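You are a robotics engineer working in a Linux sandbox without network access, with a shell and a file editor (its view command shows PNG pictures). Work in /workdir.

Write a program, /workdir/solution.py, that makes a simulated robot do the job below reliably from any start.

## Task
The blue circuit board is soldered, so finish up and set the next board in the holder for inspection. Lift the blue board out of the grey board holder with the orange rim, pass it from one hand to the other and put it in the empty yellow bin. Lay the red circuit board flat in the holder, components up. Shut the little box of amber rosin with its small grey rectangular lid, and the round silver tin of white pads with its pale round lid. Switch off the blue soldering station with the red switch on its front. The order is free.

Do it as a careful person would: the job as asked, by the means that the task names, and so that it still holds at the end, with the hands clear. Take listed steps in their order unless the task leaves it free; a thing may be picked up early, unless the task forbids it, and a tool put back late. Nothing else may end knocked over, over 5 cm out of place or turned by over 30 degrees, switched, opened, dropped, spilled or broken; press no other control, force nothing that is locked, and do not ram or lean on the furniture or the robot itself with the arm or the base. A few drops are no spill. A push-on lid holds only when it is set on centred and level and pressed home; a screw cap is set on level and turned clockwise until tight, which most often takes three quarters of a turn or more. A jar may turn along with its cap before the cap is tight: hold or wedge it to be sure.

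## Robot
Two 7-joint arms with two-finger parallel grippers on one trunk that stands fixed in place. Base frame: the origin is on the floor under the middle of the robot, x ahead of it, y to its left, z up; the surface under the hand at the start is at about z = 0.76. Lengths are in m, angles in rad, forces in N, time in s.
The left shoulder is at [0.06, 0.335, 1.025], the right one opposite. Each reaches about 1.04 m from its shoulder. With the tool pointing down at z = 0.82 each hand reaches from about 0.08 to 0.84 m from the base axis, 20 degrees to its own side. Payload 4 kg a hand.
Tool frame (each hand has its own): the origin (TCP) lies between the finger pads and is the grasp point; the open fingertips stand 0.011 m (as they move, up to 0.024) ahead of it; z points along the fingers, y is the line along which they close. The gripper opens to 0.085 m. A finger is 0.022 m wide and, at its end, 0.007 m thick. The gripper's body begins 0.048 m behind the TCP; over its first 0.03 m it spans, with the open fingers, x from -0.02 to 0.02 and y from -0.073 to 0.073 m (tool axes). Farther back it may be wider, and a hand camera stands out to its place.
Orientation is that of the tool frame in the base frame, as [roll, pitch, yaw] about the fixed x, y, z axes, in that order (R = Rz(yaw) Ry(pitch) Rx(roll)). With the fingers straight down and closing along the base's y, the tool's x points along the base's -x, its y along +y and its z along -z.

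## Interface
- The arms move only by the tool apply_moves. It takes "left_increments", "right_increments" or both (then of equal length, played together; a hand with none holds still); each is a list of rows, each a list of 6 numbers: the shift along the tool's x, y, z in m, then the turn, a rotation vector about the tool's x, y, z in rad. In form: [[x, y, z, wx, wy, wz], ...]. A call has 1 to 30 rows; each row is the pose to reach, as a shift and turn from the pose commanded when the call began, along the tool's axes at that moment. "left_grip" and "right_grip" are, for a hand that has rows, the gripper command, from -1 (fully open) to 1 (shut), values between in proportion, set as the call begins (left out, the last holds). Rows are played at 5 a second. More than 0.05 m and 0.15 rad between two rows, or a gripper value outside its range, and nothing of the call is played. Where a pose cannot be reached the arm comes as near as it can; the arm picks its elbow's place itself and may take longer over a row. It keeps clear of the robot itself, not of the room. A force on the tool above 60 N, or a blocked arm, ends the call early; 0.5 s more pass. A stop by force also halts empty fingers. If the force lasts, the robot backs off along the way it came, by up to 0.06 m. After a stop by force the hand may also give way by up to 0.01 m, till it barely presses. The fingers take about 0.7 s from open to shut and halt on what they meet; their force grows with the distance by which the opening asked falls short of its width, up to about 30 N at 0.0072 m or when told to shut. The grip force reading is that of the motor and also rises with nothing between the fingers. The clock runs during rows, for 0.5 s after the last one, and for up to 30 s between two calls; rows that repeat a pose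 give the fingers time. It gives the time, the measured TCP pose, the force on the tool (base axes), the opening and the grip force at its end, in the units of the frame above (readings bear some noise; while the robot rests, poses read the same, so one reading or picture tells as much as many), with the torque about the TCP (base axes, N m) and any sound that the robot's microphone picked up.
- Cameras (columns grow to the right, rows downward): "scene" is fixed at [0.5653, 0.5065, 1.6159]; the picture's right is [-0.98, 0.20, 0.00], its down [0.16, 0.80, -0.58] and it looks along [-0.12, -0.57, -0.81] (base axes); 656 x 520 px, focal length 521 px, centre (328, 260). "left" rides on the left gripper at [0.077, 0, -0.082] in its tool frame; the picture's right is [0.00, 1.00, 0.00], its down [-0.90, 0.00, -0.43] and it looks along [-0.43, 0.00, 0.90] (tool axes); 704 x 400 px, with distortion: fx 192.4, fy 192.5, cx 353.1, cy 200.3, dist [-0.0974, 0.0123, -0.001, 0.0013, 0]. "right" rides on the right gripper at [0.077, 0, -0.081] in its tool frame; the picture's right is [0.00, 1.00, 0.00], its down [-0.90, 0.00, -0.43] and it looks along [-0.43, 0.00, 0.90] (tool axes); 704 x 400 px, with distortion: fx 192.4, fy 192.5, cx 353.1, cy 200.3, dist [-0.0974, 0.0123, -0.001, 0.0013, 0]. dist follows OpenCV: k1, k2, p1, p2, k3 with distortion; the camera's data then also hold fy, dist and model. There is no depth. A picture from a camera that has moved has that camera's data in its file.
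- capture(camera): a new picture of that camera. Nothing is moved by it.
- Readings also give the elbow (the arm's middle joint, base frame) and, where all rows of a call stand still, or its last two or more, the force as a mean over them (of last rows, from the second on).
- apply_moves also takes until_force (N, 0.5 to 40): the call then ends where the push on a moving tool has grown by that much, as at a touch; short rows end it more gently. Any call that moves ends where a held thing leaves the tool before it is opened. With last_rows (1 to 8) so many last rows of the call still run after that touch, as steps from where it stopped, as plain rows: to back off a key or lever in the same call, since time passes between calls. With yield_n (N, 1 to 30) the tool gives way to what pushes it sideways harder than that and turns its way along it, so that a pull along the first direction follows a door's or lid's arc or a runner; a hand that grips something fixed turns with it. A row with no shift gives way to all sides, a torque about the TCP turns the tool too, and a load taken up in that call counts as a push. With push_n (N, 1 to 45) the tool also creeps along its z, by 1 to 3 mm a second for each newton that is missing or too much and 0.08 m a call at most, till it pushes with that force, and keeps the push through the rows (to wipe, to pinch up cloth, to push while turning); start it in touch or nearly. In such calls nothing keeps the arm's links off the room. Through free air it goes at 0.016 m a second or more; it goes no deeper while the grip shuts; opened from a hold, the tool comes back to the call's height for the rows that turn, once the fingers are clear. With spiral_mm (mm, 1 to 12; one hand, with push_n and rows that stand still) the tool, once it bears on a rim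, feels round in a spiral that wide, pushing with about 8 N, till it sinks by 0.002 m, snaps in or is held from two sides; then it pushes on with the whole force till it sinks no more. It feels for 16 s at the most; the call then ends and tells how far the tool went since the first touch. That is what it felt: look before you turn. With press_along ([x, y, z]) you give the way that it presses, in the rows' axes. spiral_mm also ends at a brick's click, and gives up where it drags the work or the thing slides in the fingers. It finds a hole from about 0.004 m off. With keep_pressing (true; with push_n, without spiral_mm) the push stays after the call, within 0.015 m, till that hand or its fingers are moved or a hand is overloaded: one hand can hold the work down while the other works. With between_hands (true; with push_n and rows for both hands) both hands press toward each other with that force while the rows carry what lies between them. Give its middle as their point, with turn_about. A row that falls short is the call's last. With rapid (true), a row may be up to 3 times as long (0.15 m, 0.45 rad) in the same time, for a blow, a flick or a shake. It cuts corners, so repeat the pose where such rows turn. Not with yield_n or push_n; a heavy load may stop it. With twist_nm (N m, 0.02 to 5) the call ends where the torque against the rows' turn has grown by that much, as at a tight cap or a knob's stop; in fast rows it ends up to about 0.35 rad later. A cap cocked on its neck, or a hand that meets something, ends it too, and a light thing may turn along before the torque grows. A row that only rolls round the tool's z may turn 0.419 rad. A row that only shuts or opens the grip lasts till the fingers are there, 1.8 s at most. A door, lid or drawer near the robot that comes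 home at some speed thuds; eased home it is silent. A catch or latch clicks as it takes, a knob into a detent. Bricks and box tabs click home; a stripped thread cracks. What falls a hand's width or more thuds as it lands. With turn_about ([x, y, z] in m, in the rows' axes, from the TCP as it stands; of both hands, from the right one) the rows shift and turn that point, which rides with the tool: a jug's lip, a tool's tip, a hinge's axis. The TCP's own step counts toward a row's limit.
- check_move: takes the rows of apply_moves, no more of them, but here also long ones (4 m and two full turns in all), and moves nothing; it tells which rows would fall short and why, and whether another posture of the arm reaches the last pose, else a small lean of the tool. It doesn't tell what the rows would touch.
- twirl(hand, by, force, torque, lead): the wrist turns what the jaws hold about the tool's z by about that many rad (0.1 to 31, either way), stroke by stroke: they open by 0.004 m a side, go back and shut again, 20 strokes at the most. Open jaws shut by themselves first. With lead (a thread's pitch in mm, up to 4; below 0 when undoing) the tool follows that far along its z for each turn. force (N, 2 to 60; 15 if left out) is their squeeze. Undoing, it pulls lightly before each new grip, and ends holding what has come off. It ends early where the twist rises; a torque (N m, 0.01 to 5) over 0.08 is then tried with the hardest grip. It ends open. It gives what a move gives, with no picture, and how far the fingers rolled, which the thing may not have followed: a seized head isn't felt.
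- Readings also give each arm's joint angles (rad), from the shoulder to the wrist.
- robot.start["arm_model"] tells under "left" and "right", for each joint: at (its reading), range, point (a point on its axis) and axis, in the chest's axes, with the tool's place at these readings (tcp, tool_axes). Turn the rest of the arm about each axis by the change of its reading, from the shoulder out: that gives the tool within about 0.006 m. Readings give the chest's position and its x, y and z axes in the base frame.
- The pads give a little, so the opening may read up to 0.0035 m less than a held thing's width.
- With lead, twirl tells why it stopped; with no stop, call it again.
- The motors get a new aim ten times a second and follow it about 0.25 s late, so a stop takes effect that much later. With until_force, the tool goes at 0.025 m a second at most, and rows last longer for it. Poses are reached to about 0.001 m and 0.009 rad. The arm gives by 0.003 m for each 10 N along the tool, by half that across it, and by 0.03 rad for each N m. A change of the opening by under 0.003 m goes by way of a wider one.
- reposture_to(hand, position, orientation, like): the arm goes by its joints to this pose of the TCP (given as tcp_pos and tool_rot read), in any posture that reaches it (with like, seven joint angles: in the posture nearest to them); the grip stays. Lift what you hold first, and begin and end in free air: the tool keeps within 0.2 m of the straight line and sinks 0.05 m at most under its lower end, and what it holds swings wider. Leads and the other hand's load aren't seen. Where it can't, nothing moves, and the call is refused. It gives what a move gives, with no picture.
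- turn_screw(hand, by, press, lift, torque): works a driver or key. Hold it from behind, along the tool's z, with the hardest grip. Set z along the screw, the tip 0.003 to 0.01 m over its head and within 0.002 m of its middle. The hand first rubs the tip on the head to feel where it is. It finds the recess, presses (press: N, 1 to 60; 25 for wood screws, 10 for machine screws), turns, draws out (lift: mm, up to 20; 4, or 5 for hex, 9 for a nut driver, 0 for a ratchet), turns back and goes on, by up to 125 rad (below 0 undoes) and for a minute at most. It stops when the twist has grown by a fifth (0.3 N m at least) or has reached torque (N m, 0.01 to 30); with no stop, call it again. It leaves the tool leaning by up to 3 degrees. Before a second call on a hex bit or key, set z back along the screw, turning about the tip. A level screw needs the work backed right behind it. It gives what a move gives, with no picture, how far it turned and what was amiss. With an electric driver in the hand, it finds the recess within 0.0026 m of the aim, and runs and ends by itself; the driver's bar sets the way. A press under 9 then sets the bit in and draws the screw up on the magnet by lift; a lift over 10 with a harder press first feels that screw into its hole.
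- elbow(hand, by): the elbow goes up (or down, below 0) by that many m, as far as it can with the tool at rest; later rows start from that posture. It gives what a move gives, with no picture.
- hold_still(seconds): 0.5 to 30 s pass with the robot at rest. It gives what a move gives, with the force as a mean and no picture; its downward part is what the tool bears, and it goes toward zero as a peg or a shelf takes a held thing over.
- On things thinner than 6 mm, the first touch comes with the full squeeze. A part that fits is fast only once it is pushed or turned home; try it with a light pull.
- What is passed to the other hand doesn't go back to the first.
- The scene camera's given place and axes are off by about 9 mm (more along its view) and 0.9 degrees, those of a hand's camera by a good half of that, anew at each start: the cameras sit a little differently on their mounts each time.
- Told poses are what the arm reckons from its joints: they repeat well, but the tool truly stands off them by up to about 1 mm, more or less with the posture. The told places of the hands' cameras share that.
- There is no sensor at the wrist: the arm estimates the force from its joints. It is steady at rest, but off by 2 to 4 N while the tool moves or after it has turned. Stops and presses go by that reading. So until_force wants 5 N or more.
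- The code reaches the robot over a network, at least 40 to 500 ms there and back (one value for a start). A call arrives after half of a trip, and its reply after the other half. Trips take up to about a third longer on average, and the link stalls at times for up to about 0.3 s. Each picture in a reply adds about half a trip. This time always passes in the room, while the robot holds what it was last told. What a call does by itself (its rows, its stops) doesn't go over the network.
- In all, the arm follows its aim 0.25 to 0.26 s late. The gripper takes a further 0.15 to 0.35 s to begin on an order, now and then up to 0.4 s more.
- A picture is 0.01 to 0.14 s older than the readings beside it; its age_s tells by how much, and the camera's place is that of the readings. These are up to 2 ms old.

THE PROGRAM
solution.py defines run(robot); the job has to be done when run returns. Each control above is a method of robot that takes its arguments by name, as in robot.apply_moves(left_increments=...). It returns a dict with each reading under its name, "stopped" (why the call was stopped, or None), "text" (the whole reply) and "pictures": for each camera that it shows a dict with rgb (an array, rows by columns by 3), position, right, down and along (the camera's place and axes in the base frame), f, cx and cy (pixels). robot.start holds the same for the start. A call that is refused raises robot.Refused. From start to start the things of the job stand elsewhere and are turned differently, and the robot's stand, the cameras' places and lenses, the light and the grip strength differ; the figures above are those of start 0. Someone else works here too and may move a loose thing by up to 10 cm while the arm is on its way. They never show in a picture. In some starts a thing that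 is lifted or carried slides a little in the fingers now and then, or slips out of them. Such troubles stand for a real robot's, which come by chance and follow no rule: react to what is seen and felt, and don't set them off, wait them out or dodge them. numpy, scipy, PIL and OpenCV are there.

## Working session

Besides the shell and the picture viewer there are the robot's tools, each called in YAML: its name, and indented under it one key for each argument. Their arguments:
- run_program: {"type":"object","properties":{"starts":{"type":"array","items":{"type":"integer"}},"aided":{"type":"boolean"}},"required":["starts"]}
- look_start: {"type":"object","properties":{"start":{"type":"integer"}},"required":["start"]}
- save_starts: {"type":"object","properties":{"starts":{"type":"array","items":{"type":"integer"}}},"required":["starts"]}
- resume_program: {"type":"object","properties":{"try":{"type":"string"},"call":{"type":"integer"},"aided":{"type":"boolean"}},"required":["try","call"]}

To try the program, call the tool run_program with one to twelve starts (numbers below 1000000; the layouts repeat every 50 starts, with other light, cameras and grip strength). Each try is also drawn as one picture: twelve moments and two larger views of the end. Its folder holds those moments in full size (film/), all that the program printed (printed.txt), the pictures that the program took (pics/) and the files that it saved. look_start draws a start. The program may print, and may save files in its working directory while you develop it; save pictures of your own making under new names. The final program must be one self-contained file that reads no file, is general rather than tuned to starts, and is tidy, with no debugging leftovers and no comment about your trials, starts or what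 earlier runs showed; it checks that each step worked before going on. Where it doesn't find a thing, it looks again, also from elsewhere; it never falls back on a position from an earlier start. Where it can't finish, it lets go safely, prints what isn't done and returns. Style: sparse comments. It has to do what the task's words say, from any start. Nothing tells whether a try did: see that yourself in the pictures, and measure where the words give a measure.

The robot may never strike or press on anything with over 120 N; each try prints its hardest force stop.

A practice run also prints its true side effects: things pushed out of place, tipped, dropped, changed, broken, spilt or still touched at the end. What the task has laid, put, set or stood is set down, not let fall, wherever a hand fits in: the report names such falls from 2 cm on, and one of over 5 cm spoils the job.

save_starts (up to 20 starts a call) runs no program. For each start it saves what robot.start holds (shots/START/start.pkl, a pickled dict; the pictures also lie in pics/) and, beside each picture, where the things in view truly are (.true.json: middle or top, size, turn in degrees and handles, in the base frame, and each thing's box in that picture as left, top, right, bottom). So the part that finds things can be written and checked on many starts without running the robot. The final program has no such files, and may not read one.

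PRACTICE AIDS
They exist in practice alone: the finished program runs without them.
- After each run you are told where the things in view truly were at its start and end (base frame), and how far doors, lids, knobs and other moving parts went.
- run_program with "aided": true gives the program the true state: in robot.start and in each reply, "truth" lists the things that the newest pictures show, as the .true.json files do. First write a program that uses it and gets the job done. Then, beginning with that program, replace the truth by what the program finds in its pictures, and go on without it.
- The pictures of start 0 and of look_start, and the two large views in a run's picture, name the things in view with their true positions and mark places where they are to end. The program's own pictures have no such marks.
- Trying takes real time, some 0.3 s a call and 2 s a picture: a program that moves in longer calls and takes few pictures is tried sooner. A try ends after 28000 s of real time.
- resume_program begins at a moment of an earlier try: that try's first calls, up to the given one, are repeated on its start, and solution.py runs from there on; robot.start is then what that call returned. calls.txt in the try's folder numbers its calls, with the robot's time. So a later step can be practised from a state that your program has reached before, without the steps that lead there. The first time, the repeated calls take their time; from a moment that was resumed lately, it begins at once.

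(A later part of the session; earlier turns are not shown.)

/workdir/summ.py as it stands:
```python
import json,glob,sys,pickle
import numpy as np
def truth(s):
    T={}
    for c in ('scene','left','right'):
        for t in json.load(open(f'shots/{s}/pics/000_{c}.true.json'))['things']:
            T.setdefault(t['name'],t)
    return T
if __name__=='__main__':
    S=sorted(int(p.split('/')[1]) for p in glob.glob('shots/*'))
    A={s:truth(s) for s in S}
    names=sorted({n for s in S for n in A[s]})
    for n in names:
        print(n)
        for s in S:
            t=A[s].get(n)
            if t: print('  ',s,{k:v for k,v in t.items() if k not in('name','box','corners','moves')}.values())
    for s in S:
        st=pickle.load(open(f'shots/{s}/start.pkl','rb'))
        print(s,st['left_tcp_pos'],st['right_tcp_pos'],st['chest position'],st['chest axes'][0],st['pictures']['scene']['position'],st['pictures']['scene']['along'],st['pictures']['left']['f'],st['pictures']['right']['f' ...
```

View /workdir/v/sc0.png

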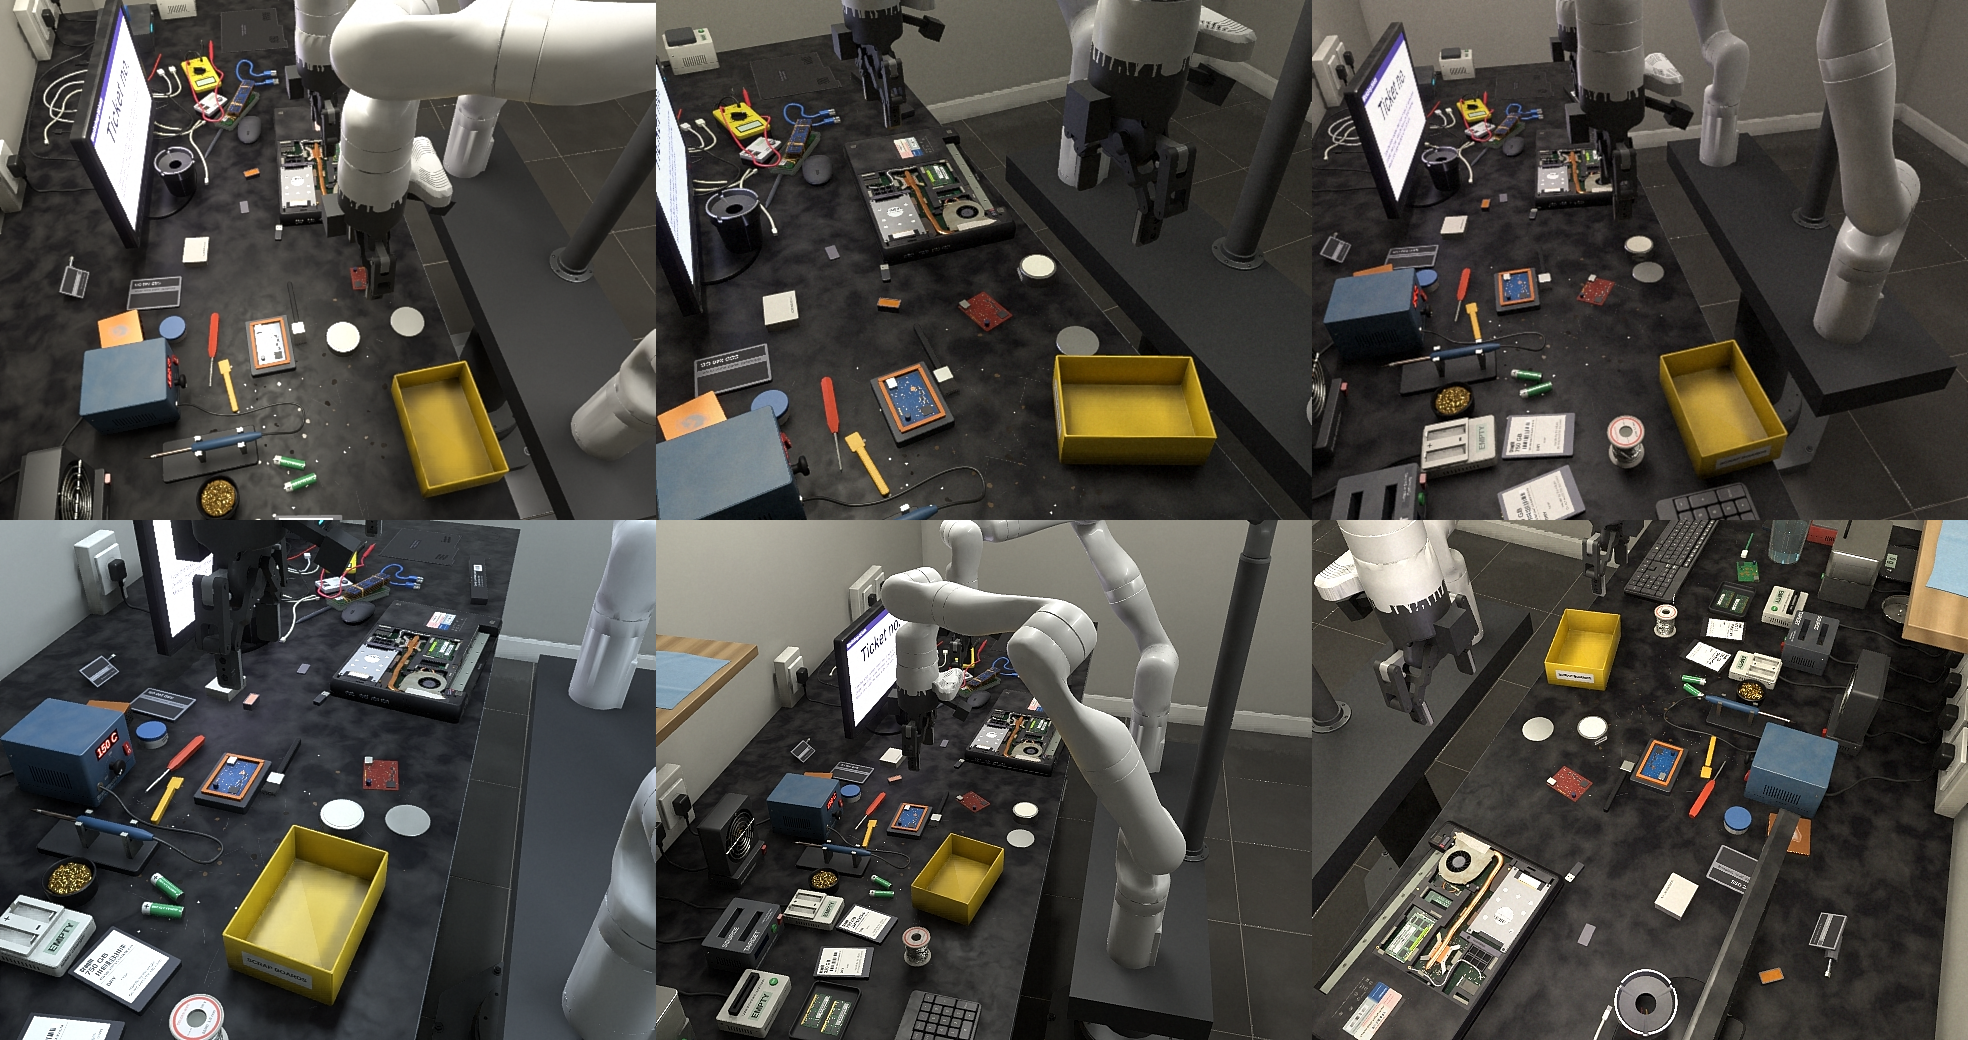

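View /workdir/v/sc1.png

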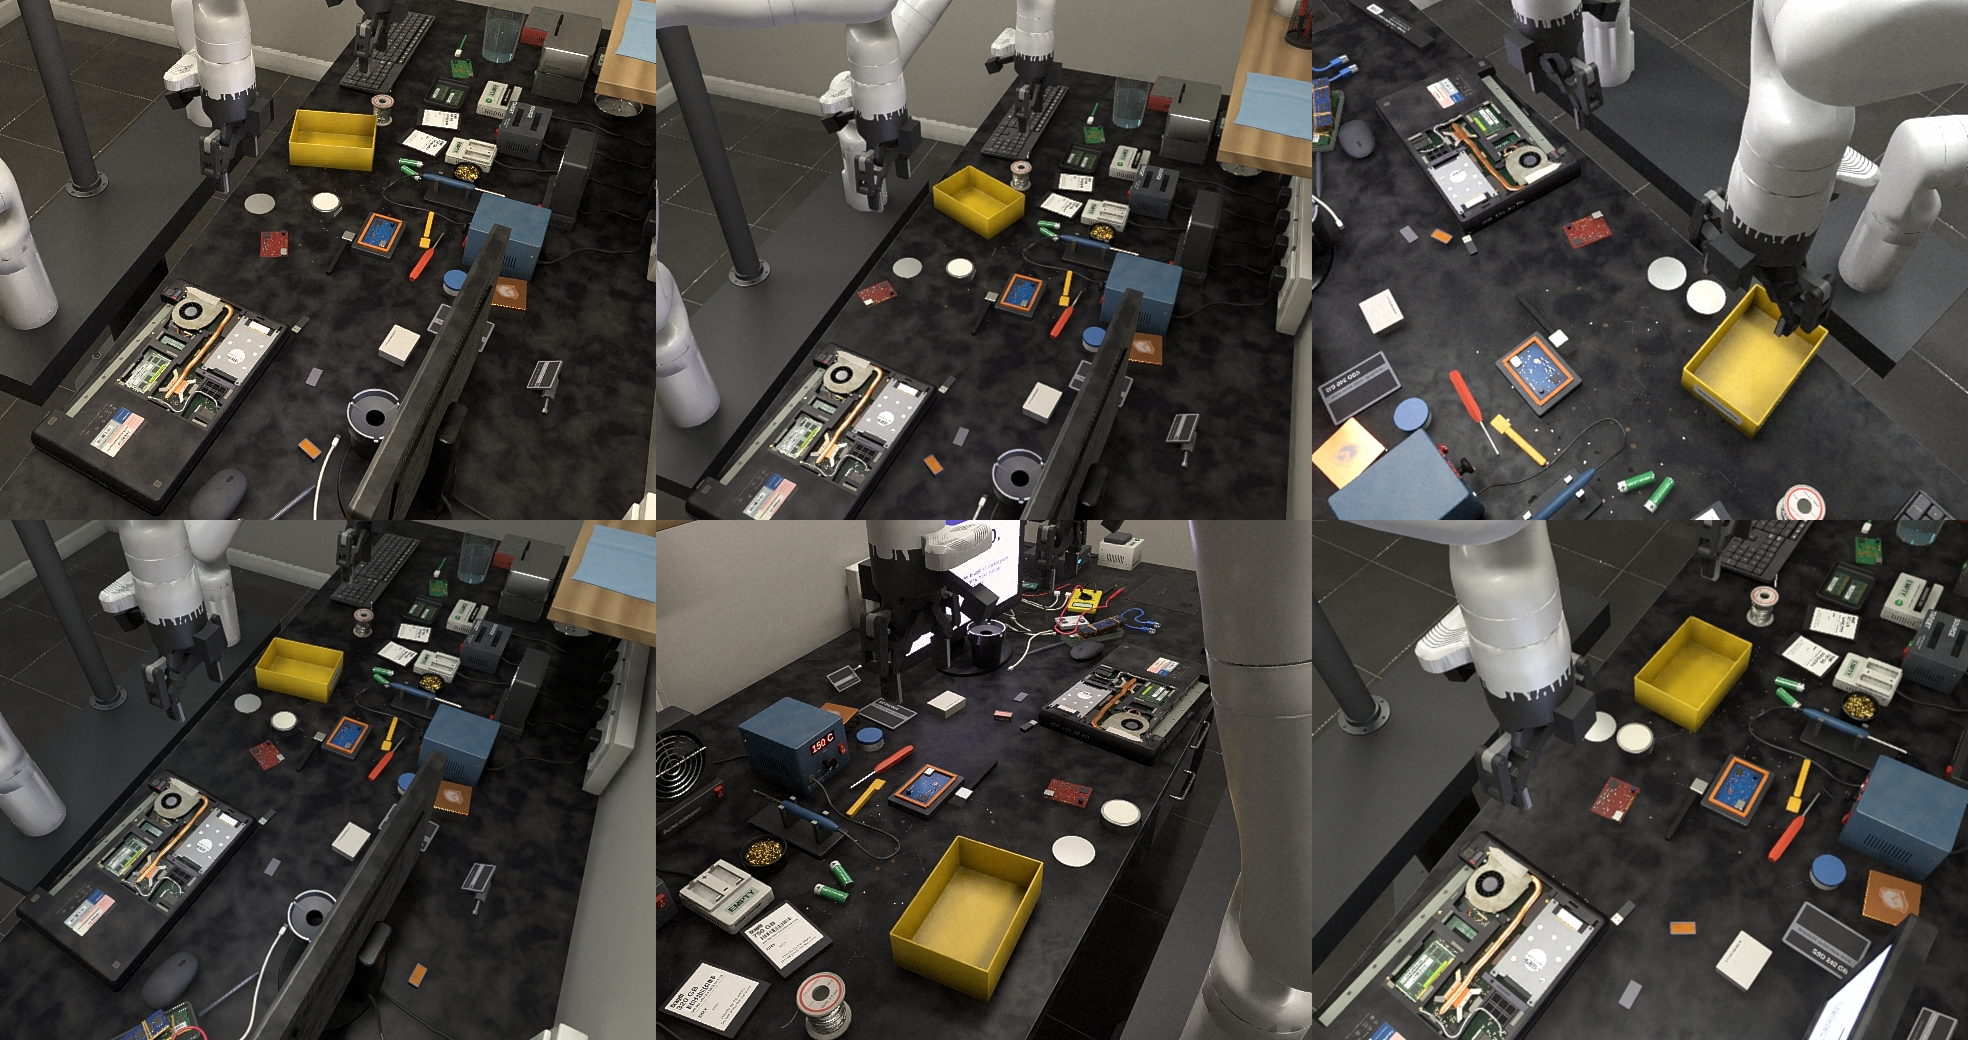

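save_starts:
  starts: [20,21,22,23,24,25,26,27,28,29,30,31,32,33,34,35,36,37,38,39]

```text
shots/20: start.pkl, pics/000_scene.true.json, pics/000_right.true.json, pics/000_left.true.json
shots/21: start.pkl, pics/000_scene.true.json, pics/000_right.true.json, pics/000_left.true.json
shots/22: start.pkl, pics/000_scene.true.json, pics/000_right.true.json, pics/000_left.true.json
shots/23: start.pkl, pics/000_scene.true.json, pics/000_right.true.json, pics/000_left.true.json
shots/24: start.pkl, pics/000_scene.true.json, pics/000_right.true.json, pics/000_left.true.json
shots/25: start.pkl, pics/000_scene.true.json, pics/000_right.true.json, pics/000_left.true.json
shots/26: start.pkl, pics/000_scene.true.json, pics/000_right.true.json, pics/000_left.true.json
shots/27: start.pkl, pics/000_scene.true.json, pics/000_right.true.json, pics/000_left.true.json
shots/28: start.pkl, pics/000_scene.true.json, pics/000_right.true.json, pics/000_left.true.json
shots/29: start.pkl, pics/000_scene.true.json, pics/000_right.true.json, pics/000_left.true.json
shots/30: start.pkl, pics/000_scene.true.json, pics/000_right.true.json, pics/000_left.true.json
shots/31: start.pkl, pics/000_scene.true.json, pics/000_right.true.json, pics/000_left.true.json
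shots/32: start.pkl, pics/000_scene.true.json, pics/000_right.true.json, pics/000_left.true.json
shots/33: start.pkl, pics/000_scene.true.json, pics/000_right.true.json, pics/000_left.true.json
shots/34: start.pkl, pics/000_scene.true.json, pics/000_right.true.json, pics/000_left.true.json
shots/35: start.pkl, pics/000_scene.true.json, pics/000_right.true.json, pics/000_left.true.json
shots/36: start.pkl, pics/000_scene.true.json, pics/000_right.true.json, pics/000_left.true.json
shots/37: start.pkl, pics/000_scene.true.json, pics/000_right.true.json, pics/000_left.true.json
shots/38: start.pkl, pics/000_scene.true.json, pics/000_right.true.json, pics/000_left.true.json
shots/39: start.pkl, pics/000_scene.true.json, pics/000_right.true.json, pics/000_left.true.json
```

```bash
cd /workdir; cat > rel.py <<'E'
from summ import *
import cv2
S=sorted(int(p.split('/')[1]) for p in glob.glob('shots/*'))
A={s:truth(s) for s in S}
fixed={}
for s in S:
    T=A[s]
    o=np.array(T['board holder bed']['top'][:2])-[0.58,0.07]
    row=[]
    for n in ('rosin box','alcohol pad tin','salvaged circuit board','yellow parts bin'):
        t=T.get(n)
        row.append('%6.3f %6.3f %5d'%(*(np.array(t['centre'][:2])-o),t['yaw']) if t else '  none             ')
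    print('%2d'%s,o.round(2),T['board holder bed']['yaw'],T['board holder bed']['top'][2],' | '.join(row))
    for n,t in T.items():
        if 'centre' in t: fixed.setdefault(n,set()).add((tuple((np.array(t['centre'])-[*o,0]).round(3).tolist()),tuple(t.get('size',())),t.get('yaw')))
for n,v in sorted(fixed.items()):
    if len(v)<6: print(n,v)
E
python3 rel.py
```

```text
 0 [0. 0.] -90.0 0.774  0.562 -0.375    11 |  0.448  0.087    40 |  0.366 -0.043   174 |  0.324  0.282     0
 1 [0. 0.] -90.0 0.774  0.546 -0.115   -34 |  0.302 -0.083    78 |  0.415 -0.046   -75 |  0.338  0.214    64
 2 [0.05 0.05] -90.0 0.774  0.631 -0.250  -100 |  0.322  0.001   167 |  0.432  0.099  -123 |  0.304  0.423  -178
 3 [0.   0.05] -90.0 0.774  0.638 -0.139    88 |  0.405  0.105   124 |  0.379 -0.017   -77 |  0.394  0.276   175
 4 [0. 0.] -90.0 0.774  0.665 -0.079    38 |  0.323 -0.012   -21 |  0.456 -0.042   -36 |  0.418  0.254   -12
 5 [0.05 0.05] -90.0 0.774  0.872 -0.238  -145 |  0.427  0.100    56 |  0.437 -0.027   166 |  0.320  0.294    12
 6 [0. 0.] -90.0 0.774  0.637 -0.407   -22 |  0.450  0.108    77 |  0.397 -0.024   -66 |  0.391  0.297   -74
 7 [-0.05  0.05] -90.0 0.774  0.571 -0.350   147 |  0.435  0.091    93 |  0.296 -0.024  -128 |  0.391  0.313  -112
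 8 [0.   0.05] -90.0 0.774  0.553 -0.232   -70 |  0.313  0.150  -174 |  0.361 -0.084   164 |  0.339  0.271    98
 9 [-0.05  0.05] -90.0 0.774  0.897 -0.348   -97 |  0.435  0.043   -75 |  0.442 -0.048   -30 |  0.390  0.205    98
10 [0.   0.05] -90.0 0.774  0.583 -0.192  -163 |  0.285 -0.024   -57 |  0.382 -0.049     8 |  0.379  0.260     6
11 [0.  0.1] -90.0 0.774  0.609 -0.171  -150 |  0.394  0.069   104 |  0.420 -0.037   -86 |  0.414  0.235   176
12 [-0.05  0.05] -90.0 0.774  0.864 -0.231   102 |  0.315 -0.009    48 |  0.438 -0.097   127 |  0.321  0.269   -29
13 [0.  0.1] -90.0 0.774  0.592 -0.425  -159 |  0.490  0.218  -132 |  0.332 -0.090   -20 |  0.326  0.239    70
14 [0.   0.05] -90.0 0.774  0.623 -0.204  -145 |  0.417  0.029    96 |  0.326 -0.042     9 |  0.443  0.190     4
15 [0. 0.] -90.0 0.774  0.607 -0.192  -131 |  0.308 -0.053    46 |  0.410 -0.053    25 |  0.413  0.215   -85
16 [-0.05  0.05] -90.0 0.774  0.636 -0.295  -100 |  0.300 -0.037   107 |  0.401  0.006    76 |  0.417  0.230   129
17 [0.   0.05] -90.0 0.774  0.805 -0.205   -99 |  0.419  0.018   113 |  0.308 -0.048   -39 |  0.375  0.302    31
18 [0.   0.05] -90.0 0.774  0.602 -0.157   -60 |  0.349  0.224   102 |  0.313 -0.009   -31 |  0.318  0.388  -167
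19 [-0.05  0.1 ] -90.0 0.774  0.613 -0.413   164 |  0.317 -0.006   -98 |  0.461 -0.091    82 |  0.374  0.211   -46
20 [0.   0.05] -90.0 0.774  0.698 -0.068  -175 |  0.423  0.099   102 |  0.460 -0.023   -85 |  0.406  0.296    90
21 [-0.05  0.05] -90.0 0.774  0.890 -0.357   -26 |  0.315 -0.073    54 |  0.449 -0.063    70 |  0.329  0.293    59
22 [0.   0.05] -90.0 0.774  0.612 -0.425  -148 |  0.289 -0.065  -106 |  0.439  0.019    96 |  0.348  0.244  -112
23 [0.   0.05] -90.0 0.774  0.566 -0.192   168 |  0.353 -0.033   157 |  0.460 -0.053   113 |  0.334  0.281   -42
24 [-0.05  0.05] -90.0 0.774  0.817 -0.171  -165 |  0.451  0.090    57 |  0.462 -0.039   175 |  0.377  0.278   -57
25 [-0.05  0.  ] -90.0 0.774  0.696 -0.110   179 |  0.400 -0.023  -128 |  0.295 -0.052   161 |  0.311  0.277   169
26 [0. 0.] -90.0 0.774  0.814 -0.239   -34 |  0.303 -0.037  -107 |  0.452 -0.096   -22 |  0.434  0.314  -179
27 [0.  0.1] -90.0 0.774  0.795 -0.169  -177 |  0.414  0.097   148 |  0.414 -0.023    83 |  0.391  0.281   116
28 [0.05 0.  ] -90.0 0.774  0.579 -0.170   102 |  0.435  0.032    53 |  0.318 -0.041   -94 |  0.419  0.233     9
29 [-0.05  0.  ] -90.0 0.774  0.661 -0.092     1 |  0.443  0.104   100 |  0.456 -0.083  -121 |  0.353  0.272  -165
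30 [0.05 0.05] -90.0 0.774  0.900 -0.291    59 |  0.295 -0.047  -158 |  0.433 -0.088     6 |  0.391  0.245   -12
31 [0. 0.] -90.0 0.774  0.777 -0.205    55 |  0.454  0.064   114 |  0.324 -0.042   176 |  0.347  0.196    90
32 [0.05 0.1 ] -90.0 0.774  0.612 -0.341   -12 |  0.431  0.116   -46 |  0.381 -0.001   -18 |  0.374  0.287   -79
33 [0.05 0.1 ] -90.0 0.774  0.630 -0.332    62 |  0.363  0.005    83 |  0.343 -0.079   172 |  0.332  0.179   -93
34 [0.05 0.05] -90.0 0.774  0.596 -0.419    31 |  0.458  0.009  -131 |  0.332 -0.020   -93 |  0.373  0.294   164
35 [-0.05  0.1 ] -90.0 0.774  0.682 -0.095   -17 |  0.303 -0.075  -145 |  0.439  0.010   -86 |  0.355  0.276  -117
36 [0.   0.05] -90.0 0.774  0.781 -0.171    -2 |  0.339 -0.020   -94 |  0.394  0.109  -164 |  0.417  0.252   -85
37 [0.   0.05] -90.0 0.774  0.599 -0.162    83 |  0.443  0.088  -145 |  0.285 -0.025   118 |  0.332  0.386   170
38 [0.  0.1] -90.0 0.774  0.873 -0.196   -77 |  0.457  0.014   -56 |  0.334 -0.008  -178 |  0.334  0.277   -42
39 [0.   0.05] -90.0 0.774  0.643 -0.300    52 |  0.442  0.120   135 |  0.376 -0.025  -149 |  0.300  0.381   180
alcohol tin lid {((0.32, 0.07, 0.761), (0.063, 0.063, 0.003), -90.0)}
ashtray collar {((0.72, -0.361, 0.847), (0.083, 0.083, 0.013), -102.0)}
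battery lock slider {((0.309, -0.231, 0.791), (), None)}
blue power board {((0.58, 0.07, 0.779), (0.076, 0.046, 0.011), -90.0)}
board holder {((0.58, 0.07, 0.77), (0.11, 0.08, 0.02), -90.0)}
brass wool {((0.69, 0.313, 0.779), (), None)}
brass wool tip cleaner {((0.69, 0.313, 0.773), (0.064, 0.062, 0.026), -90.0)}
card reader {((0.526, -0.19, 0.764), (0.038, 0.014, 0.008), 77.0)}
cell charger {((0.68, 0.39, 0.776), (0.072, 0.1, 0.032), -90.0)}
drive caddy {((0.467, -0.294, 0.785), (0.123, 0.071, 0.011), -96.0), ((0.466, -0.294, 0.785), (0.123, 0.071, 0.011), -96.0)}
dust brush {((0.524, 0.008, 0.765), (0.137, 0.022, 0.01), 90.0), ((0.524, 0.009, 0.765), (0.137, 0.022, 0.01), 90.0)}
hard drive {((0.568, 0.396, 0.764), (0.1, 0.07, 0.009), -11.0)}
iron cord {((0.62, 0.195, 0.771), (), None)}
iron heat dial {((0.733, 0.124, 0.8), (), None)}
iron stand {((0.7, 0.24, 0.786), (0.064, 0.15, 0.052), -90.0)}
laptop {((0.383, -0.384, 0.78), (0.376, 0.238, 0.022), -96.0)}
laptop fan wheel {((0.349, -0.254, 0.785), (), None)}
laptop lid {((0.384, -0.384, 0.764), (), None)}
memory module {((0.354, -0.391, 0.786), (0.068, 0.03, 0.003), -96.0)}
monitor panel {((0.796, -0.393, 0.95), (), None)}
paste spreader {((0.66, 0.13, 0.764), (0.1, 0.018, 0.008), -82.0)}
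rechargeable cell {((0.578, 0.281, 0.767), (0.014, 0.05, 0.014), -113.0), ((0.566, 0.314, 0.767), (0.014, 0.05, 0.014), -82.0)}
rosin box lid {((0.59, -0.28, 0.762), (0.034, 0.017, 0.004), -90.0)}
screw carton lid {((0.699, -0.17, 0.777), (0.062, 0.048, 0.002), -98.0)}
small screw carton {((0.699, -0.17, 0.768), (0.06, 0.046, 0.016), -98.0)}
solder reel {((0.45, 0.463, 0.793), (0.078, 0.051, 0.066), -90.0), ((0.45, 0.464, 0.793), (0.078, 0.051, 0.066), -90.0)}
soldering iron {((0.706, 0.24, 0.803), (0.015, 0.178, 0.015), -90.0)}
soldering station switch {((0.743, 0.084, 0.803), (), None)}
```

```bash
cd /workdir; mkdir -p dev; cat > dev/base0.py <<'E'
import numpy as np, pickle, time
from scipy.spatial.transform import Rotation as Rot

def down(yaw=0.0, tilt=0.0, roll=0.0):
    # tilt>0: fingers lean forward (away from the camera side)
    return Rot.from_euler('z', yaw).as_matrix() @ Rot.from_euler('y', -tilt).as_matrix() @ Rot.from_euler('x', roll).as_matrix() @ np.diag([-1., 1, -1])

class B:
    def __init__(s, robot):
        s.r = robot; s.last = robot.start; s.shots = []
    def pose(s, h):
        return np.array(s.last[h + '_tcp_pos']), Rot.from_euler('xyz', s.last[h + '_tool_rot']).as_matrix()
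    def call(s, name, **k):
        out = getattr(s.r, name)(**k)
        s.last = {**s.last, **out}
        return out
    def go(s, h, p, R, grip=None, step=0.03, turn=0.12, **k):
        for _ in range(4):
            p0, R0 = s.pose(h)
            d = R0.T @ (np.array(p) - p0); w = Rot.from_matrix(R0.T @ R).as_rotvec()
            n = int(max(1, np.ceil(np.linalg.norm(d) / step), np.ceil(np.linalg.norm(w) / turn)))
            rows = [[*(d * i / n), *(w * i / n)] for i in range(1, min(n, 30) + 1)]
            a = {h + '_increments': np.array(rows).tolist(), **k}
            if grip is not None: a[h + '_grip'] = grip
            out = s.call('apply_moves', **a)
            if n <= 30 or out['stopped']: break
        p1, R1 = s.pose(h)
        print(h, 't', out['t'], 'err mm', ((p1 - p) * 1000).round(1), 'rot', Rot.from_matrix(R1.T @ R).as_rotvec().round(4), out['stopped'], out[h + '_ft_force'], 'w', out[h+'_width'], 'q', out[h+'_joint angles'], list(out.get('pictures', {})))
        return out
    def shot(s, c, tag=''):
        out = s.call('capture', camera=c)
        pic = dict(out['pictures'][c]); pic['cam'] = c; pic['tag'] = tag
        if c != 'scene':
            pic['p'], pic['R'] = s.pose(c); pic['width'] = s.last[c + '_width']
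        pic['state'] = {k: v for k, v in s.last.items() if k not in ('pictures', 'text', 'arm_model')}
        s.shots.append(pic)
        return out
    def save(s):
        pickle.dump(s.shots, open('shots.pkl', 'wb'))
E
cat dev/base0.py > solution.py; cat >> solution.py <<'E'
def run(robot):
    b = B(robot)
    print(dir(robot))
    try:
        o = b.go('right', [0.45, -0.30, 1.0], down()); print(o['text'], o.keys())
        o = b.shot('right'); print(o['text'], o.keys())
        b.go('right', [0.59, -0.30, 0.85], down()); b.shot('right')
        b.go('right', [0.60, -0.28, 0.795], down()); b.shot('right')
        b.go('right', [0.58, -0.375, 0.815], down()); b.shot('right')
        b.go('right', [0.58, -0.33, 0.83], down(-1.57)); b.shot('right')
        b.go('right', [0.59, -0.33, 0.80], down(-1.57, 0.6)); b.shot('right')
        b.go('right', [0.45, -0.30, 1.0], down())
        b.go('left', [0.58, 0.07, 0.9], down()); b.shot('left')
        b.go('left', [0.60, 0.07, 0.812], down()); b.shot('left')
        b.go('left', [0.58, 0.07, 0.83], down(-1.57))
        b.go('left', [0.58, 0.05, 0.812], down(-1.57)); b.shot('left')
        b.go('left', [0.58, 0.13, 0.80], down(-1.57, 0.7)); b.shot('left')
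        b.go('left', [0.55, 0.07, 0.85], down(0, 0.3))
        b.go('left', [0.54, 0.07, 0.81], down(0, 0.7)); b.shot('left')
        b.go('left', [0.68, 0.084, 0.83], down(0, 0.7)); b.shot('left')
        b.go('left', [0.70, 0.084, 0.815], down(0, 0.9)); b.shot('left'); b.shot('scene')
        b.go('left', [0.5, 0.084, 0.88], down())
        b.go('left', [0.47, 0.087, 0.815], down()); b.shot('left')
        b.go('left', [0.39, 0.087, 0.81], down(0, 0.0)); b.shot('left')
        b.go('left', [0.34, 0.07, 0.80], down()); b.shot('left')
        b.go('left', [0.38, -0.043, 0.805], down()); b.shot('left')
        b.go('left', [0.366, -0.043, 0.83], down(-1.57))
        b.go('left', [0.366, 0.0, 0.80], down(-1.57, 0.3)); b.shot('left')
        b.go('left', [0.4, 0.1, 1.0], down())
        print(robot.check_move(left_increments=[[-0.7,0,0,0,0,0]]))
    finally:
        b.save()
E
```

```text
(no output)
```

run_program:
  starts: [0]
  aided: true

```text
start 0: the program ran to its end; ended at 49 s after 44 calls; force stops 0; side effects: none; picture: runs/003_start0/film.png
truly, at the start (base frame, m): blue power board middle [0.58, 0.07, 0.779], turned -90.0 degrees; yellow parts bin middle [0.324, 0.282, 0.79], turned 0.0 degrees; salvaged circuit board middle [0.366, -0.043, 0.765], turned 174.0 degrees; board holder bed top [0.58, 0.07, 0.774], turned -90.0 degrees; rosin box middle [0.562, -0.375, 0.766], turned 11.0 degrees; alcohol pad tin middle [0.448, 0.087, 0.771], turned 40.0 degrees; soldering station switch middle [0.743, 0.084, 0.803], turned to 12.0 degrees (shut -12.0, open 12.0); laptop fan wheel middle [0.349, -0.254, 0.785], turned to 0.0 degrees (shut 0.0, open 360.0); battery lock slider middle [0.309, -0.231, 0.791], slid to 0.0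 (shut 0.0, open 0.003); card reader middle [0.526, -0.19, 0.764], turned 77.0 degrees; drive caddy middle [0.466, -0.294, 0.785], turned -96.0 degrees; dust brush middle [0.524, 0.008, 0.765], turned 90.0 degrees; alcohol tin lid middle [0.32, 0.07, 0.761], turned -90.0 degrees; board holder middle [0.58, 0.07, 0.77], turned -90.0 degrees; rosin box lid middle [0.59, -0.28, 0.762], turned -90.0 degrees; iron cord middle [0.62, 0.195, 0.771]
truly, at the end (base frame, m): blue power board middle [0.58, 0.07, 0.779], turned -90.0 degrees; yellow parts bin middle [0.324, 0.282, 0.79], turned 0.0 degrees; salvaged circuit board middle [0.366, -0.043, 0.765], turned 174.0 degrees; board holder bed top [0.58, 0.07, 0.774], turned -90.0 degrees; rosin box middle [0.562, -0.375, 0.766], turned 11.0 degrees; alcohol pad tin middle [0.448, 0.087, 0.771], turned 40.0 degrees; soldering station switch middle [0.743, 0.084, 0.803], turned to 12.0 degrees (shut -12.0, open 12.0); drive caddy middle [0.466, -0.294, 0.785], turned -96.0 degrees; laptop fan wheel middle [0.349, -0.254, 0.785], turned to 0.0 degrees (shut 0.0, open 360.0); memory module middle [0.354, -0.391, 0.786], turned -96.0 degrees; laptop middle [0.383, -0.384, 0.78], turned -96.0 degrees; alcohol tin lid middle [0.32, 0.07, 0.761], turned -90.0 degrees; memory module middle [0.344, -0.39, 0.782], turned -96.0 degrees; laptop lid middle [0.384, -0.384, 0.764], turned to -0.0 degrees (shut 0.0, open 130.0); battery lock slider middle [0.309, -0.231, 0.791], slid to 0.0 (shut 0.0, open 0.003); card reader middle [0.526, -0.19, 0.764], turned 77.0 degrees
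truly, parts that move: soldering station switch turns from -12 (shut) to 12 (open) degrees: 12 at the start, 12 to 12 on the way, 12 at the end; laptop fan wheel turns from 0 (shut) to 360 (open) degrees: 0 at the start, 0 to 0 on the way, 0 at the end; battery lock slider slides from 0 (shut) to 3 (open) mm: 0 at the start, 0 to 0 on the way, 0 at the end; laptop lid turns from 0 (shut) to 130 (open) degrees: -0 at the start, -0 to -0 on the way, -0 at the end; mouse main button slides from 0 (shut) to 1 (open) mm: -0 at the start, -0 to -0 on the way, -0 at the end; caddy screw turns from 0 (shut) to 720 (open) degrees: 0 at the start, 0 to 0 on the way, 0 at the end; caddy screw turns from 0 (shut) to 720 (open) degrees: 0 at the start, 0 to 0 on the way, 0 at the end; caddy screw turns from 0 (shut) to 720 (open) degrees: 0 at the start, 0 to 0 on the way, 0 at the end
he last pose from here)', 'truth': [{'name': 'blue power board', 'centre': [0.58, 0.07, 0.779], 'size': [0.076, 0.046, 0.011], 'yaw': -90.0, 'tilt': 0, 'foot_top_z': [0.774, 0.785]}, {'name': 'yellow parts bin', 'centre': [0.324, 0.282, 0.79], 'size': [0.125, 0.18, 0.06], 'yaw': 0.0, 'tilt': 0, 'foot_top_z': [0.76, 0.82]}, {'name': 'salvaged circuit board', 'centre': [0.366, -0.043, 0.765], 'size': [0.069, 0.052, 0.011], 'yaw': 174.0, 'tilt': 0, 'foot_top_z': [0.76, 0.771]}, {'name': 'rosin box', 'centre': [0.562, -0.375, 0.766], 'size': [0.034, 0.017, 0.013], 'yaw': 11.0, 'tilt': 0, 'foot_top_z': [0.76, 0.773]}, {'name': 'alcohol pad tin', 'centre': [0.448, 0.087, 0.771], 'size': [0.06, 0.06, 0.023], 'yaw': 40.0, 'tilt': 0, 'foot_top_z': [0.76, 0.783]}, {'name': 'soldering station switch', 'centre': [0.743, 0.084, 0.803], 'moves': 'turns', 'axis': [0.0, 1.0, 0.0], 'pivot': [0.746, 0.084, 0.802], 'now':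 12.0, 'shut_open': [-12.0, 12.0]}, {'name': 'drive caddy', 'centre': [0.466, -0.294, 0.785], 'size': [0.123, 0.071, 0.011], 'yaw': -96.0, 'tilt': 0, 'foot_top_z': [0.78, 0.791]}, {'name': 'laptop fan wheel', 'centre': [0.349, -0.254, 0.785], 'moves': 'turns', 'axis': [0.0, 0.0, 1.0], 'pivot': [0.349, -0.254, 0.784], 'now': 0.0, 'shut_open': [0.0, 360.0]}, {'name': 'memory module', 'centre': [0.354, -0.391, 0.786], 'size': [0.068, 0.03, 0.003], 'yaw': -96.0, 'tilt': 0, 'foot_top_z': [0.785, 0.788]}, {'name': 'laptop', 'centre': [0.383, -0.384, 0.78], 'size': [0.376, 0.238, 0.022], 'yaw': -96.0, 'tilt': 0, 'foot_top_z': [0.769, 0.791]}, {'name': 'alcohol tin lid', 'centre': [0.32, 0.07, 0.761], 'size': [0.063, 0.063, 0.003], 'yaw': -90.0, 'tilt': 0, 'foot_top_z': [0.76, 0.763]}, {'name': 'memory module', 'centre': [0.344, -0.39, 0.782], 'size': [0.068, 0.03, 0.003], 'yaw': -96.0, 'tilt': 0, 'foot_top_z': [0.78, 0.783]}, {'name': 'laptop lid', 'centre': [0.384, -0.384, 0.764], 'handles': [[0.5, -0.396, 0.765]], 'moves': 'turns', 'axis': [0.1, 0.99, 0.0], 'pivot': [0.27, -0.372, 0.771], 'now': -0.0, 'shut_open': [0.0, 130.0]}, {'name': 'card reader', 'centre': [0.526, -0.19, 0.764], 'size': [0.038, 0.014, 0.008], 'yaw': 77.0, 'tilt': 0, 'foot_top_z': [0.76, 0.768]}, {'name': 'rosin box lid', 'centre': [0.59, -0.28, 0.762], 'size': [0.034, 0.017, 0.004], 'yaw': -90.0, 'tilt': 0, 'foot_top_z': [0.76, 0.764]}, {'name': 'dust brush', 'centre': [0.524, 0.008, 0.765], 'size': [0.137, 0.022, 0.01], 'yaw': 90.0, 'tilt': 0, 'foot_top_z': [0.76, 0.77]}], 'pictures': {}}
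```

```bash
cd /workdir; ls runs/003_start0 runs/003_start0/*/; cut -c1-400 runs/003_start0/printed.txt; head -20 runs/003_start0/calls.txt
```

```text
runs/003_start0:
calls.txt
film
film.png
pics
printed.txt
shots.pkl
solution.py

runs/003_start0/film/:
00_0s.png
01_5s.png
02_10s.png
03_10s.png
04_16s.png
05_23s.png
06_29s.png
07_32s.png
08_38s.png
09_38s.png
10_44s.png
11_49s.png

runs/003_start0/pics/:
000_left.json
000_left.png
000_right.json
000_right.png
000_scene.json
000_scene.png
002_right.json
002_right.png
004_right.json
004_right.png
007_right.json
007_right.png
009_right.json
009_right.png
012_right.json
012_right.png
014_right.json
014_right.png
018_left.json
018_left.png
020_left.json
020_left.png
024_left.json
024_left.png
026_left.json
026_left.png
030_left.json
030_left.png
032_left.json
032_left.png
034_left.json
034_left.png
035_scene.json
035_scene.png
038_left.json
038_left.png
040_left.json
040_left.png
043_left.json
043_left.png
045_left.json
045_left.png
049_left.json
049_left.png
['Refused', '__class__', '__delattr__', '__dict__', '__dir__', '__doc__', '__eq__', '__firstlineno__', '__format__', '__ge__', '__getattr__', '__getattribute__', '__getstate__', '__gt__', '__hash__', '__init__', '__init_subclass__', '__le__', '__lt__', '__module__', '__ne__', '__new__', '__reduce__', '__reduce_ex__', '__repr__', '__setattr__', '__sizeof__', '__static_attributes__', '__str__', '__s
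right t 1.8 err mm [ 0.  -0.5 -0.8] rot [ 0.0016  0.     -0.0004] None [0.7, -0.4, 0.5] w 0.0853 q [-0.438, 0.316, -0.668, 1.714, 0.208, 1.183, 2.855] []
t: 1.8
left_tcp_pos: [0.4369, 0.1429, 1.0823]
left_tool_rot: [3.141, 0.0, -3.141]
left_ft_force: [0.0, 0.1, 0.2]
left_wrist_torque: [0.04, -0.07, -0.08]
left_width: 0.0853
left_grip_force: 0.1
left_joint angles: [0.073, 0.307, -0.538, 1.422, 0.155, 1.456, 2.534]
left_elbow: [0.1841, 0.327, 1.4271]
right_tcp_pos: [0.45, -0.3005, 0.9992]
right_tool_rot: [3.14, 0.0, -3.142]
right_ft_force: [0.7, -0.4, 0.5]
right_wrist_torque: [0.2, 0.1, -0.01]
right_width: 0.0853
right_grip_force: 0.1
right_joint angles: [-0.438, 0.316, -0.668, 1.714, 0.208, 1.183, 2.855]
right_elbow: [0.1721, -0.39, 1.4259]
right joints allow a turn about the tool's z of: [6.283, -1.222]
chest position: [0.0002, -0.0001, 1.0248]
chest axes: [[1.0, 0.0, -0.0001], [0.0, 1.0, 0.0], [0.0001, 0.0, 1.0]] dict_keys(['stopped', 'text', 't', 'left_tcp_pos', 'left_tool_rot', 'left_ft_force', 'left_wrist_torque', 'left_width', 'left_grip_force', 'left_joint angles', 'left_elbow', 'right_tcp_pos', 'right_tool_rot', 'right_ft_force', 'right_wrist_torque', 'right_width', 'right_grip_force', 'right_joint angles', 'right_elbow', "right j
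taken dict_keys(['stopped', 'text', 'taken', 'truth', 'pictures'])
right t 4.0 err mm [0.6 0.8 0.5] rot [-0.0004 -0.003   0.0006] None [0.3, 0.7, 0.8] w 0.0853 q [-0.243, 0.787, -0.531, 1.459, 0.435, 1.016, 2.752] []
right t 5.1 err mm [ 0.3 -0.2  0.8] rot [-0.0016 -0.     -0.0006] None [-1.4, 0.4, 1.5] w 0.0853 q [-0.183, 0.883, -0.492, 1.463, 0.48, 0.918, 2.69] []
right t 6.7 err mm [-0.4 -0.1 -0.4] rot [ 0.0016  0.002  -0.0006] None [0.6, 0.1, 1.6] w 0.0853 q [-0.384, 0.819, -0.506, 1.536, 0.463, 0.908, 2.868] []
right t 10.3 err mm [ 0.3 -0.6  0. ] rot [ 0.0004 -0.002  -0.0026] None [0.8, 1.0, 1.9] w 0.0853 q [-0.075, 0.73, -0.117, 1.538, 0.099, 0.88, 1.494] []
right t 12.2 err mm [0.  0.1 0.6] rot [-0.0028  0.002   0.0012] None [-1.0, -0.4, 0.5] w 0.0853 q [0.461, 0.934, 0.262, 1.435, 0.431, 1.019, 1.016] []
right t 15.8 err mm [-1.4 -0.2 -0.8] rot [0.0006 0.012  0.0086] None [-0.5, -0.1, 1.4] w 0.0853 q [-0.239, 0.262, -0.396, 1.737, 0.112, 1.154, 2.96] []
left t 18.2 err mm [ 0.5 -1.  -0.3] rot [ 0.0006 -0.002   0.0006] None [-1.2, 0.0, 1.1] w 0.0853 q [0.244, 0.815, -0.45, 1.18, 0.344, 1.222, 2.454] []
left t 19.6 err mm [0.  0.7 0.8] rot [ 0.0006 -0.      0.0006] None [0.2, 0.3, 1.3] w 0.0853 q [0.244, 0.951, -0.422, 1.201, 0.391, 1.068, 2.445] []
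left t 23.1 err mm [ 4.8  0.5 -5.2] rot [0.0017 0.0048 0.4334] None [-1.4, -0.2, 0.3] w 0.0853 q [-0.028, 1.534, -1.836, 1.248, 1.621, 1.829, 3.06] []
left t 23.9 err mm [ 4.7 20.3 12.9] rot [0.0012 0.0028 0.4334] None [-1.6, -0.5, 0.8] w 0.0853 q [-0.028, 1.532, -1.834, 1.246, 1.62, 1.829, 3.06] []
left t 24.8 err mm [  5.4 -57.4  24.2] rot [ 0.1575 -0.6714  0.415 ] None [-1.8, 0.6, 0.7] w 0.0853 q [-0.035, 1.557, -1.873, 1.265, 1.653, 1.847, 3.056] []
left t 27.6 err mm [-0.5  0.2  0.2] rot [ 0.0021 -0.005   0.0015] None [0.1, 0.5, 1.2] w 0.0853 q [-0.089, 1.417, -1.731, 1.67, 1.698, 1.721, 1.576] []
left t 29.1 err mm [ 0.7  0.5 -0.9] rot [-0.0058  0.003  -0.005 ] None [-0.2, 0.4, 0.4] w 0.0853 q [-0.028, 1.419, -1.449, 2.059, 2.126, 1.705, 1.119] []
left t 30.9 err mm [ 0.  -0.1  0.7] rot [ 0.0046 -0.004   0.0012] None [-0.3, 1.2, 0.4] w 0.0853 q [-0.131, 1.407, -1.466, 1.676, 2.119, 1.456, 1.527] []
left t 32.0 err mm [-0.7 -0.3 -0.6] rot [ 0.0007 -0.001   0.001 ] None [-2.1, 0.9, -0.7] w 0.0853 q [-0.119, 1.468, -1.349, 1.761, 2.412, 1.468, 1.351] []
left t 34.6 err mm [0.1 0.7 0.1] rot [ 0.0004  0.01   -0.0036] None [-0.5, 0.6, -0.2] w 0.0853 q [-0.119, 1.335, -1.742, 1.534, 1.349, 1.744, 1.693] []
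left t 35.8 err mm [-0.9 -0.2 -0.2] rot [-0.0004 -0.002   0.0036] None [0.3, 0.0, 0.9] w 0.0853 q [-0.138, 1.428, -1.676, 1.691, 1.414, 1.656, 1.571] []
left t 37.1 err mm [ 0.2  0.5 -0.1] rot [0.0006 0.002  0.0036] None [-0.1, 0.1, 1.6] w 0.0853 q [-0.117, 1.414, -1.686, 1.929, 1.384, 1.621, 1.312] []
left t 38.3 err mm [-0.1  0.8  0.6] rot [-0.0004 -0.     -0.0056] None [-0.3, 0.2, 0.9] w 0.0853 q [-0.03, 1.408, -1.669, 2.026, 1.382, 1.587, 1.141] []
left t 40.1 err mm [-0.3 -0.9 -0.2] rot [ 0.0056 -0.009   0.0036] None [-1.1, -0.4, 1.3] w 0.0853 q [0.208, 1.419, -1.623, 1.63, 1.407, 1.614, 1.293] []
left t 43.6 err mm [ 0.7 -0.2  0.8] rot [-0.0016  0.008  -0.0006] None [-0.5, 0.6, -0.7] w 0.0853 q [0.222, 1.45, -1.751, 1.66, 1.433, 1.73, 2.808] []
left t 44.9 err mm [-0.1  0.7 -0.6] rot [ 0.0008  0.     -0.0025] None [-1.0, 1.0, -0.8] w 0.0853 q [-0.075, 1.604, -1.812, 2.018, 1.606, 1.522, 2.777] []
left t 48.4 err mm [-0.4 -0.4  0.6] rot [-0.0036  0.      0.0004] None [0.4, 0.5, 0.7] w 0.0853 q [-0.188, 1.014, -1.815, 1.644, 0.988, 1.735, 1.566] []
{'stopped': None, 'text': 'left hand would fall short: row 1 (row 1: joint 4 at its end (1 is at the shoulder); short by 0.401 m and 0.0 rad; no clear posture reaches the last pose from here)', 'left hand would fall short': 'row 1 (row 1: joint 4 at its end (1 is at the shoulder); short by 0.401 m and 0.0 rad; no clear posture reaches the last pose from here)', 'truth': [{'name': 'blue power board
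1 1.8 s apply_moves
2 1.9 s capture
3 4.0 s apply_moves
4 4.1 s capture
5 5.1 s apply_moves
6 5.2 s capture
7 6.7 s apply_moves
8 6.8 s capture
9 10.3 s apply_moves
10 10.4 s capture
11 12.2 s apply_moves
12 12.3 s capture
13 15.8 s apply_moves
14 18.2 s apply_moves
15 18.3 s capture
16 19.6 s apply_moves
17 19.7 s capture
18 23.1 s apply_moves
19 23.9 s apply_moves
20 23.9 s capture
```

View /workdir/runs/003_start0/film.png

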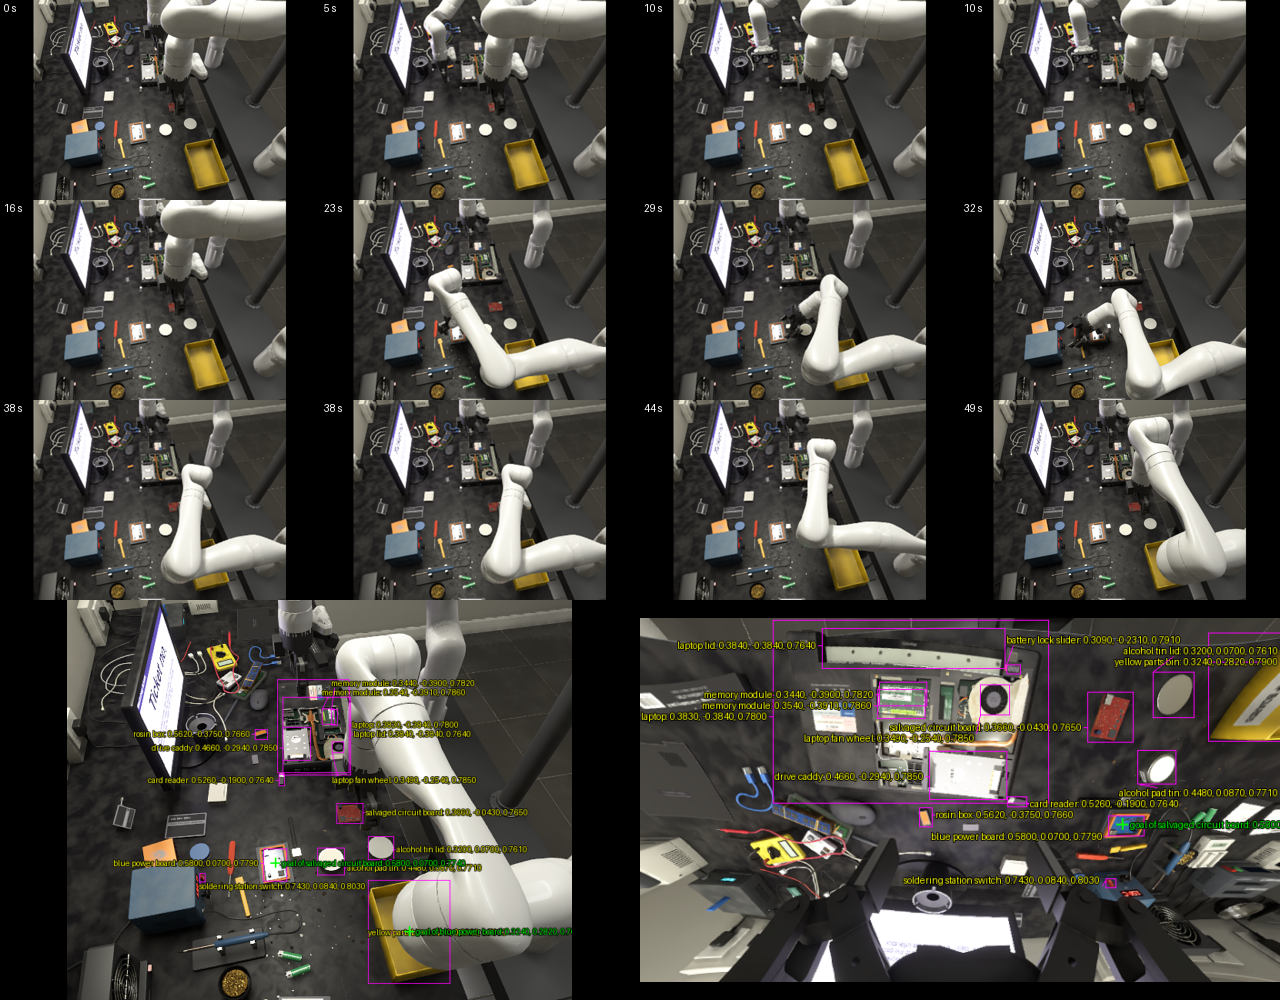

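```bash
cd /workdir; cat > mont.py <<'E'
import sys
from PIL import Image, ImageDraw
# mont.py out cols scale [crop x0,y0,x1,y1|-] files...
out,cols,sc,crop=sys.argv[1],int(sys.argv[2]),float(sys.argv[3]),sys.argv[4]
ims=[]
for f in sys.argv[5:]:
    im=Image.open(f).convert('RGB')
    if crop!='-': im=im.crop(tuple(map(int,crop.split(','))))
    im=im.resize((int(im.width*sc),int(im.height*sc)),Image.BICUBIC)
    ImageDraw.Draw(im).text((2,2),'/'.join(f.split('/')[-3::2]),fill=(0,255,255))
    ims.append(im)
w=max(i.width for i in ims);h=max(i.height for i in ims)
W=Image.new('RGB',(w*cols,h*((len(ims)+cols-1)//cols)))
for i,im in enumerate(ims): W.paste(im,(w*(i%cols),h*(i//cols)))
W.save('v/'+out+'.png')
E
P=runs/003_start0/pics; python3 mont.py a 2 2.5 180,20,530,300 $P/007_right.png $P/009_right.png $P/012_right.png $P/014_right.png;  python3 mont.py b 2 2.5 180,20,530,300 $P/020_left.png $P/024_left.png $P/030_left.png $P/034_left.png;  python3 mont.py c 2 2.5 180,20,530,300 $P/038_left.png $P/040_left.png $P/043_left.png $P/045_left.png $P/049_left.png $P/032_left.png
```

```text
(no output)
```

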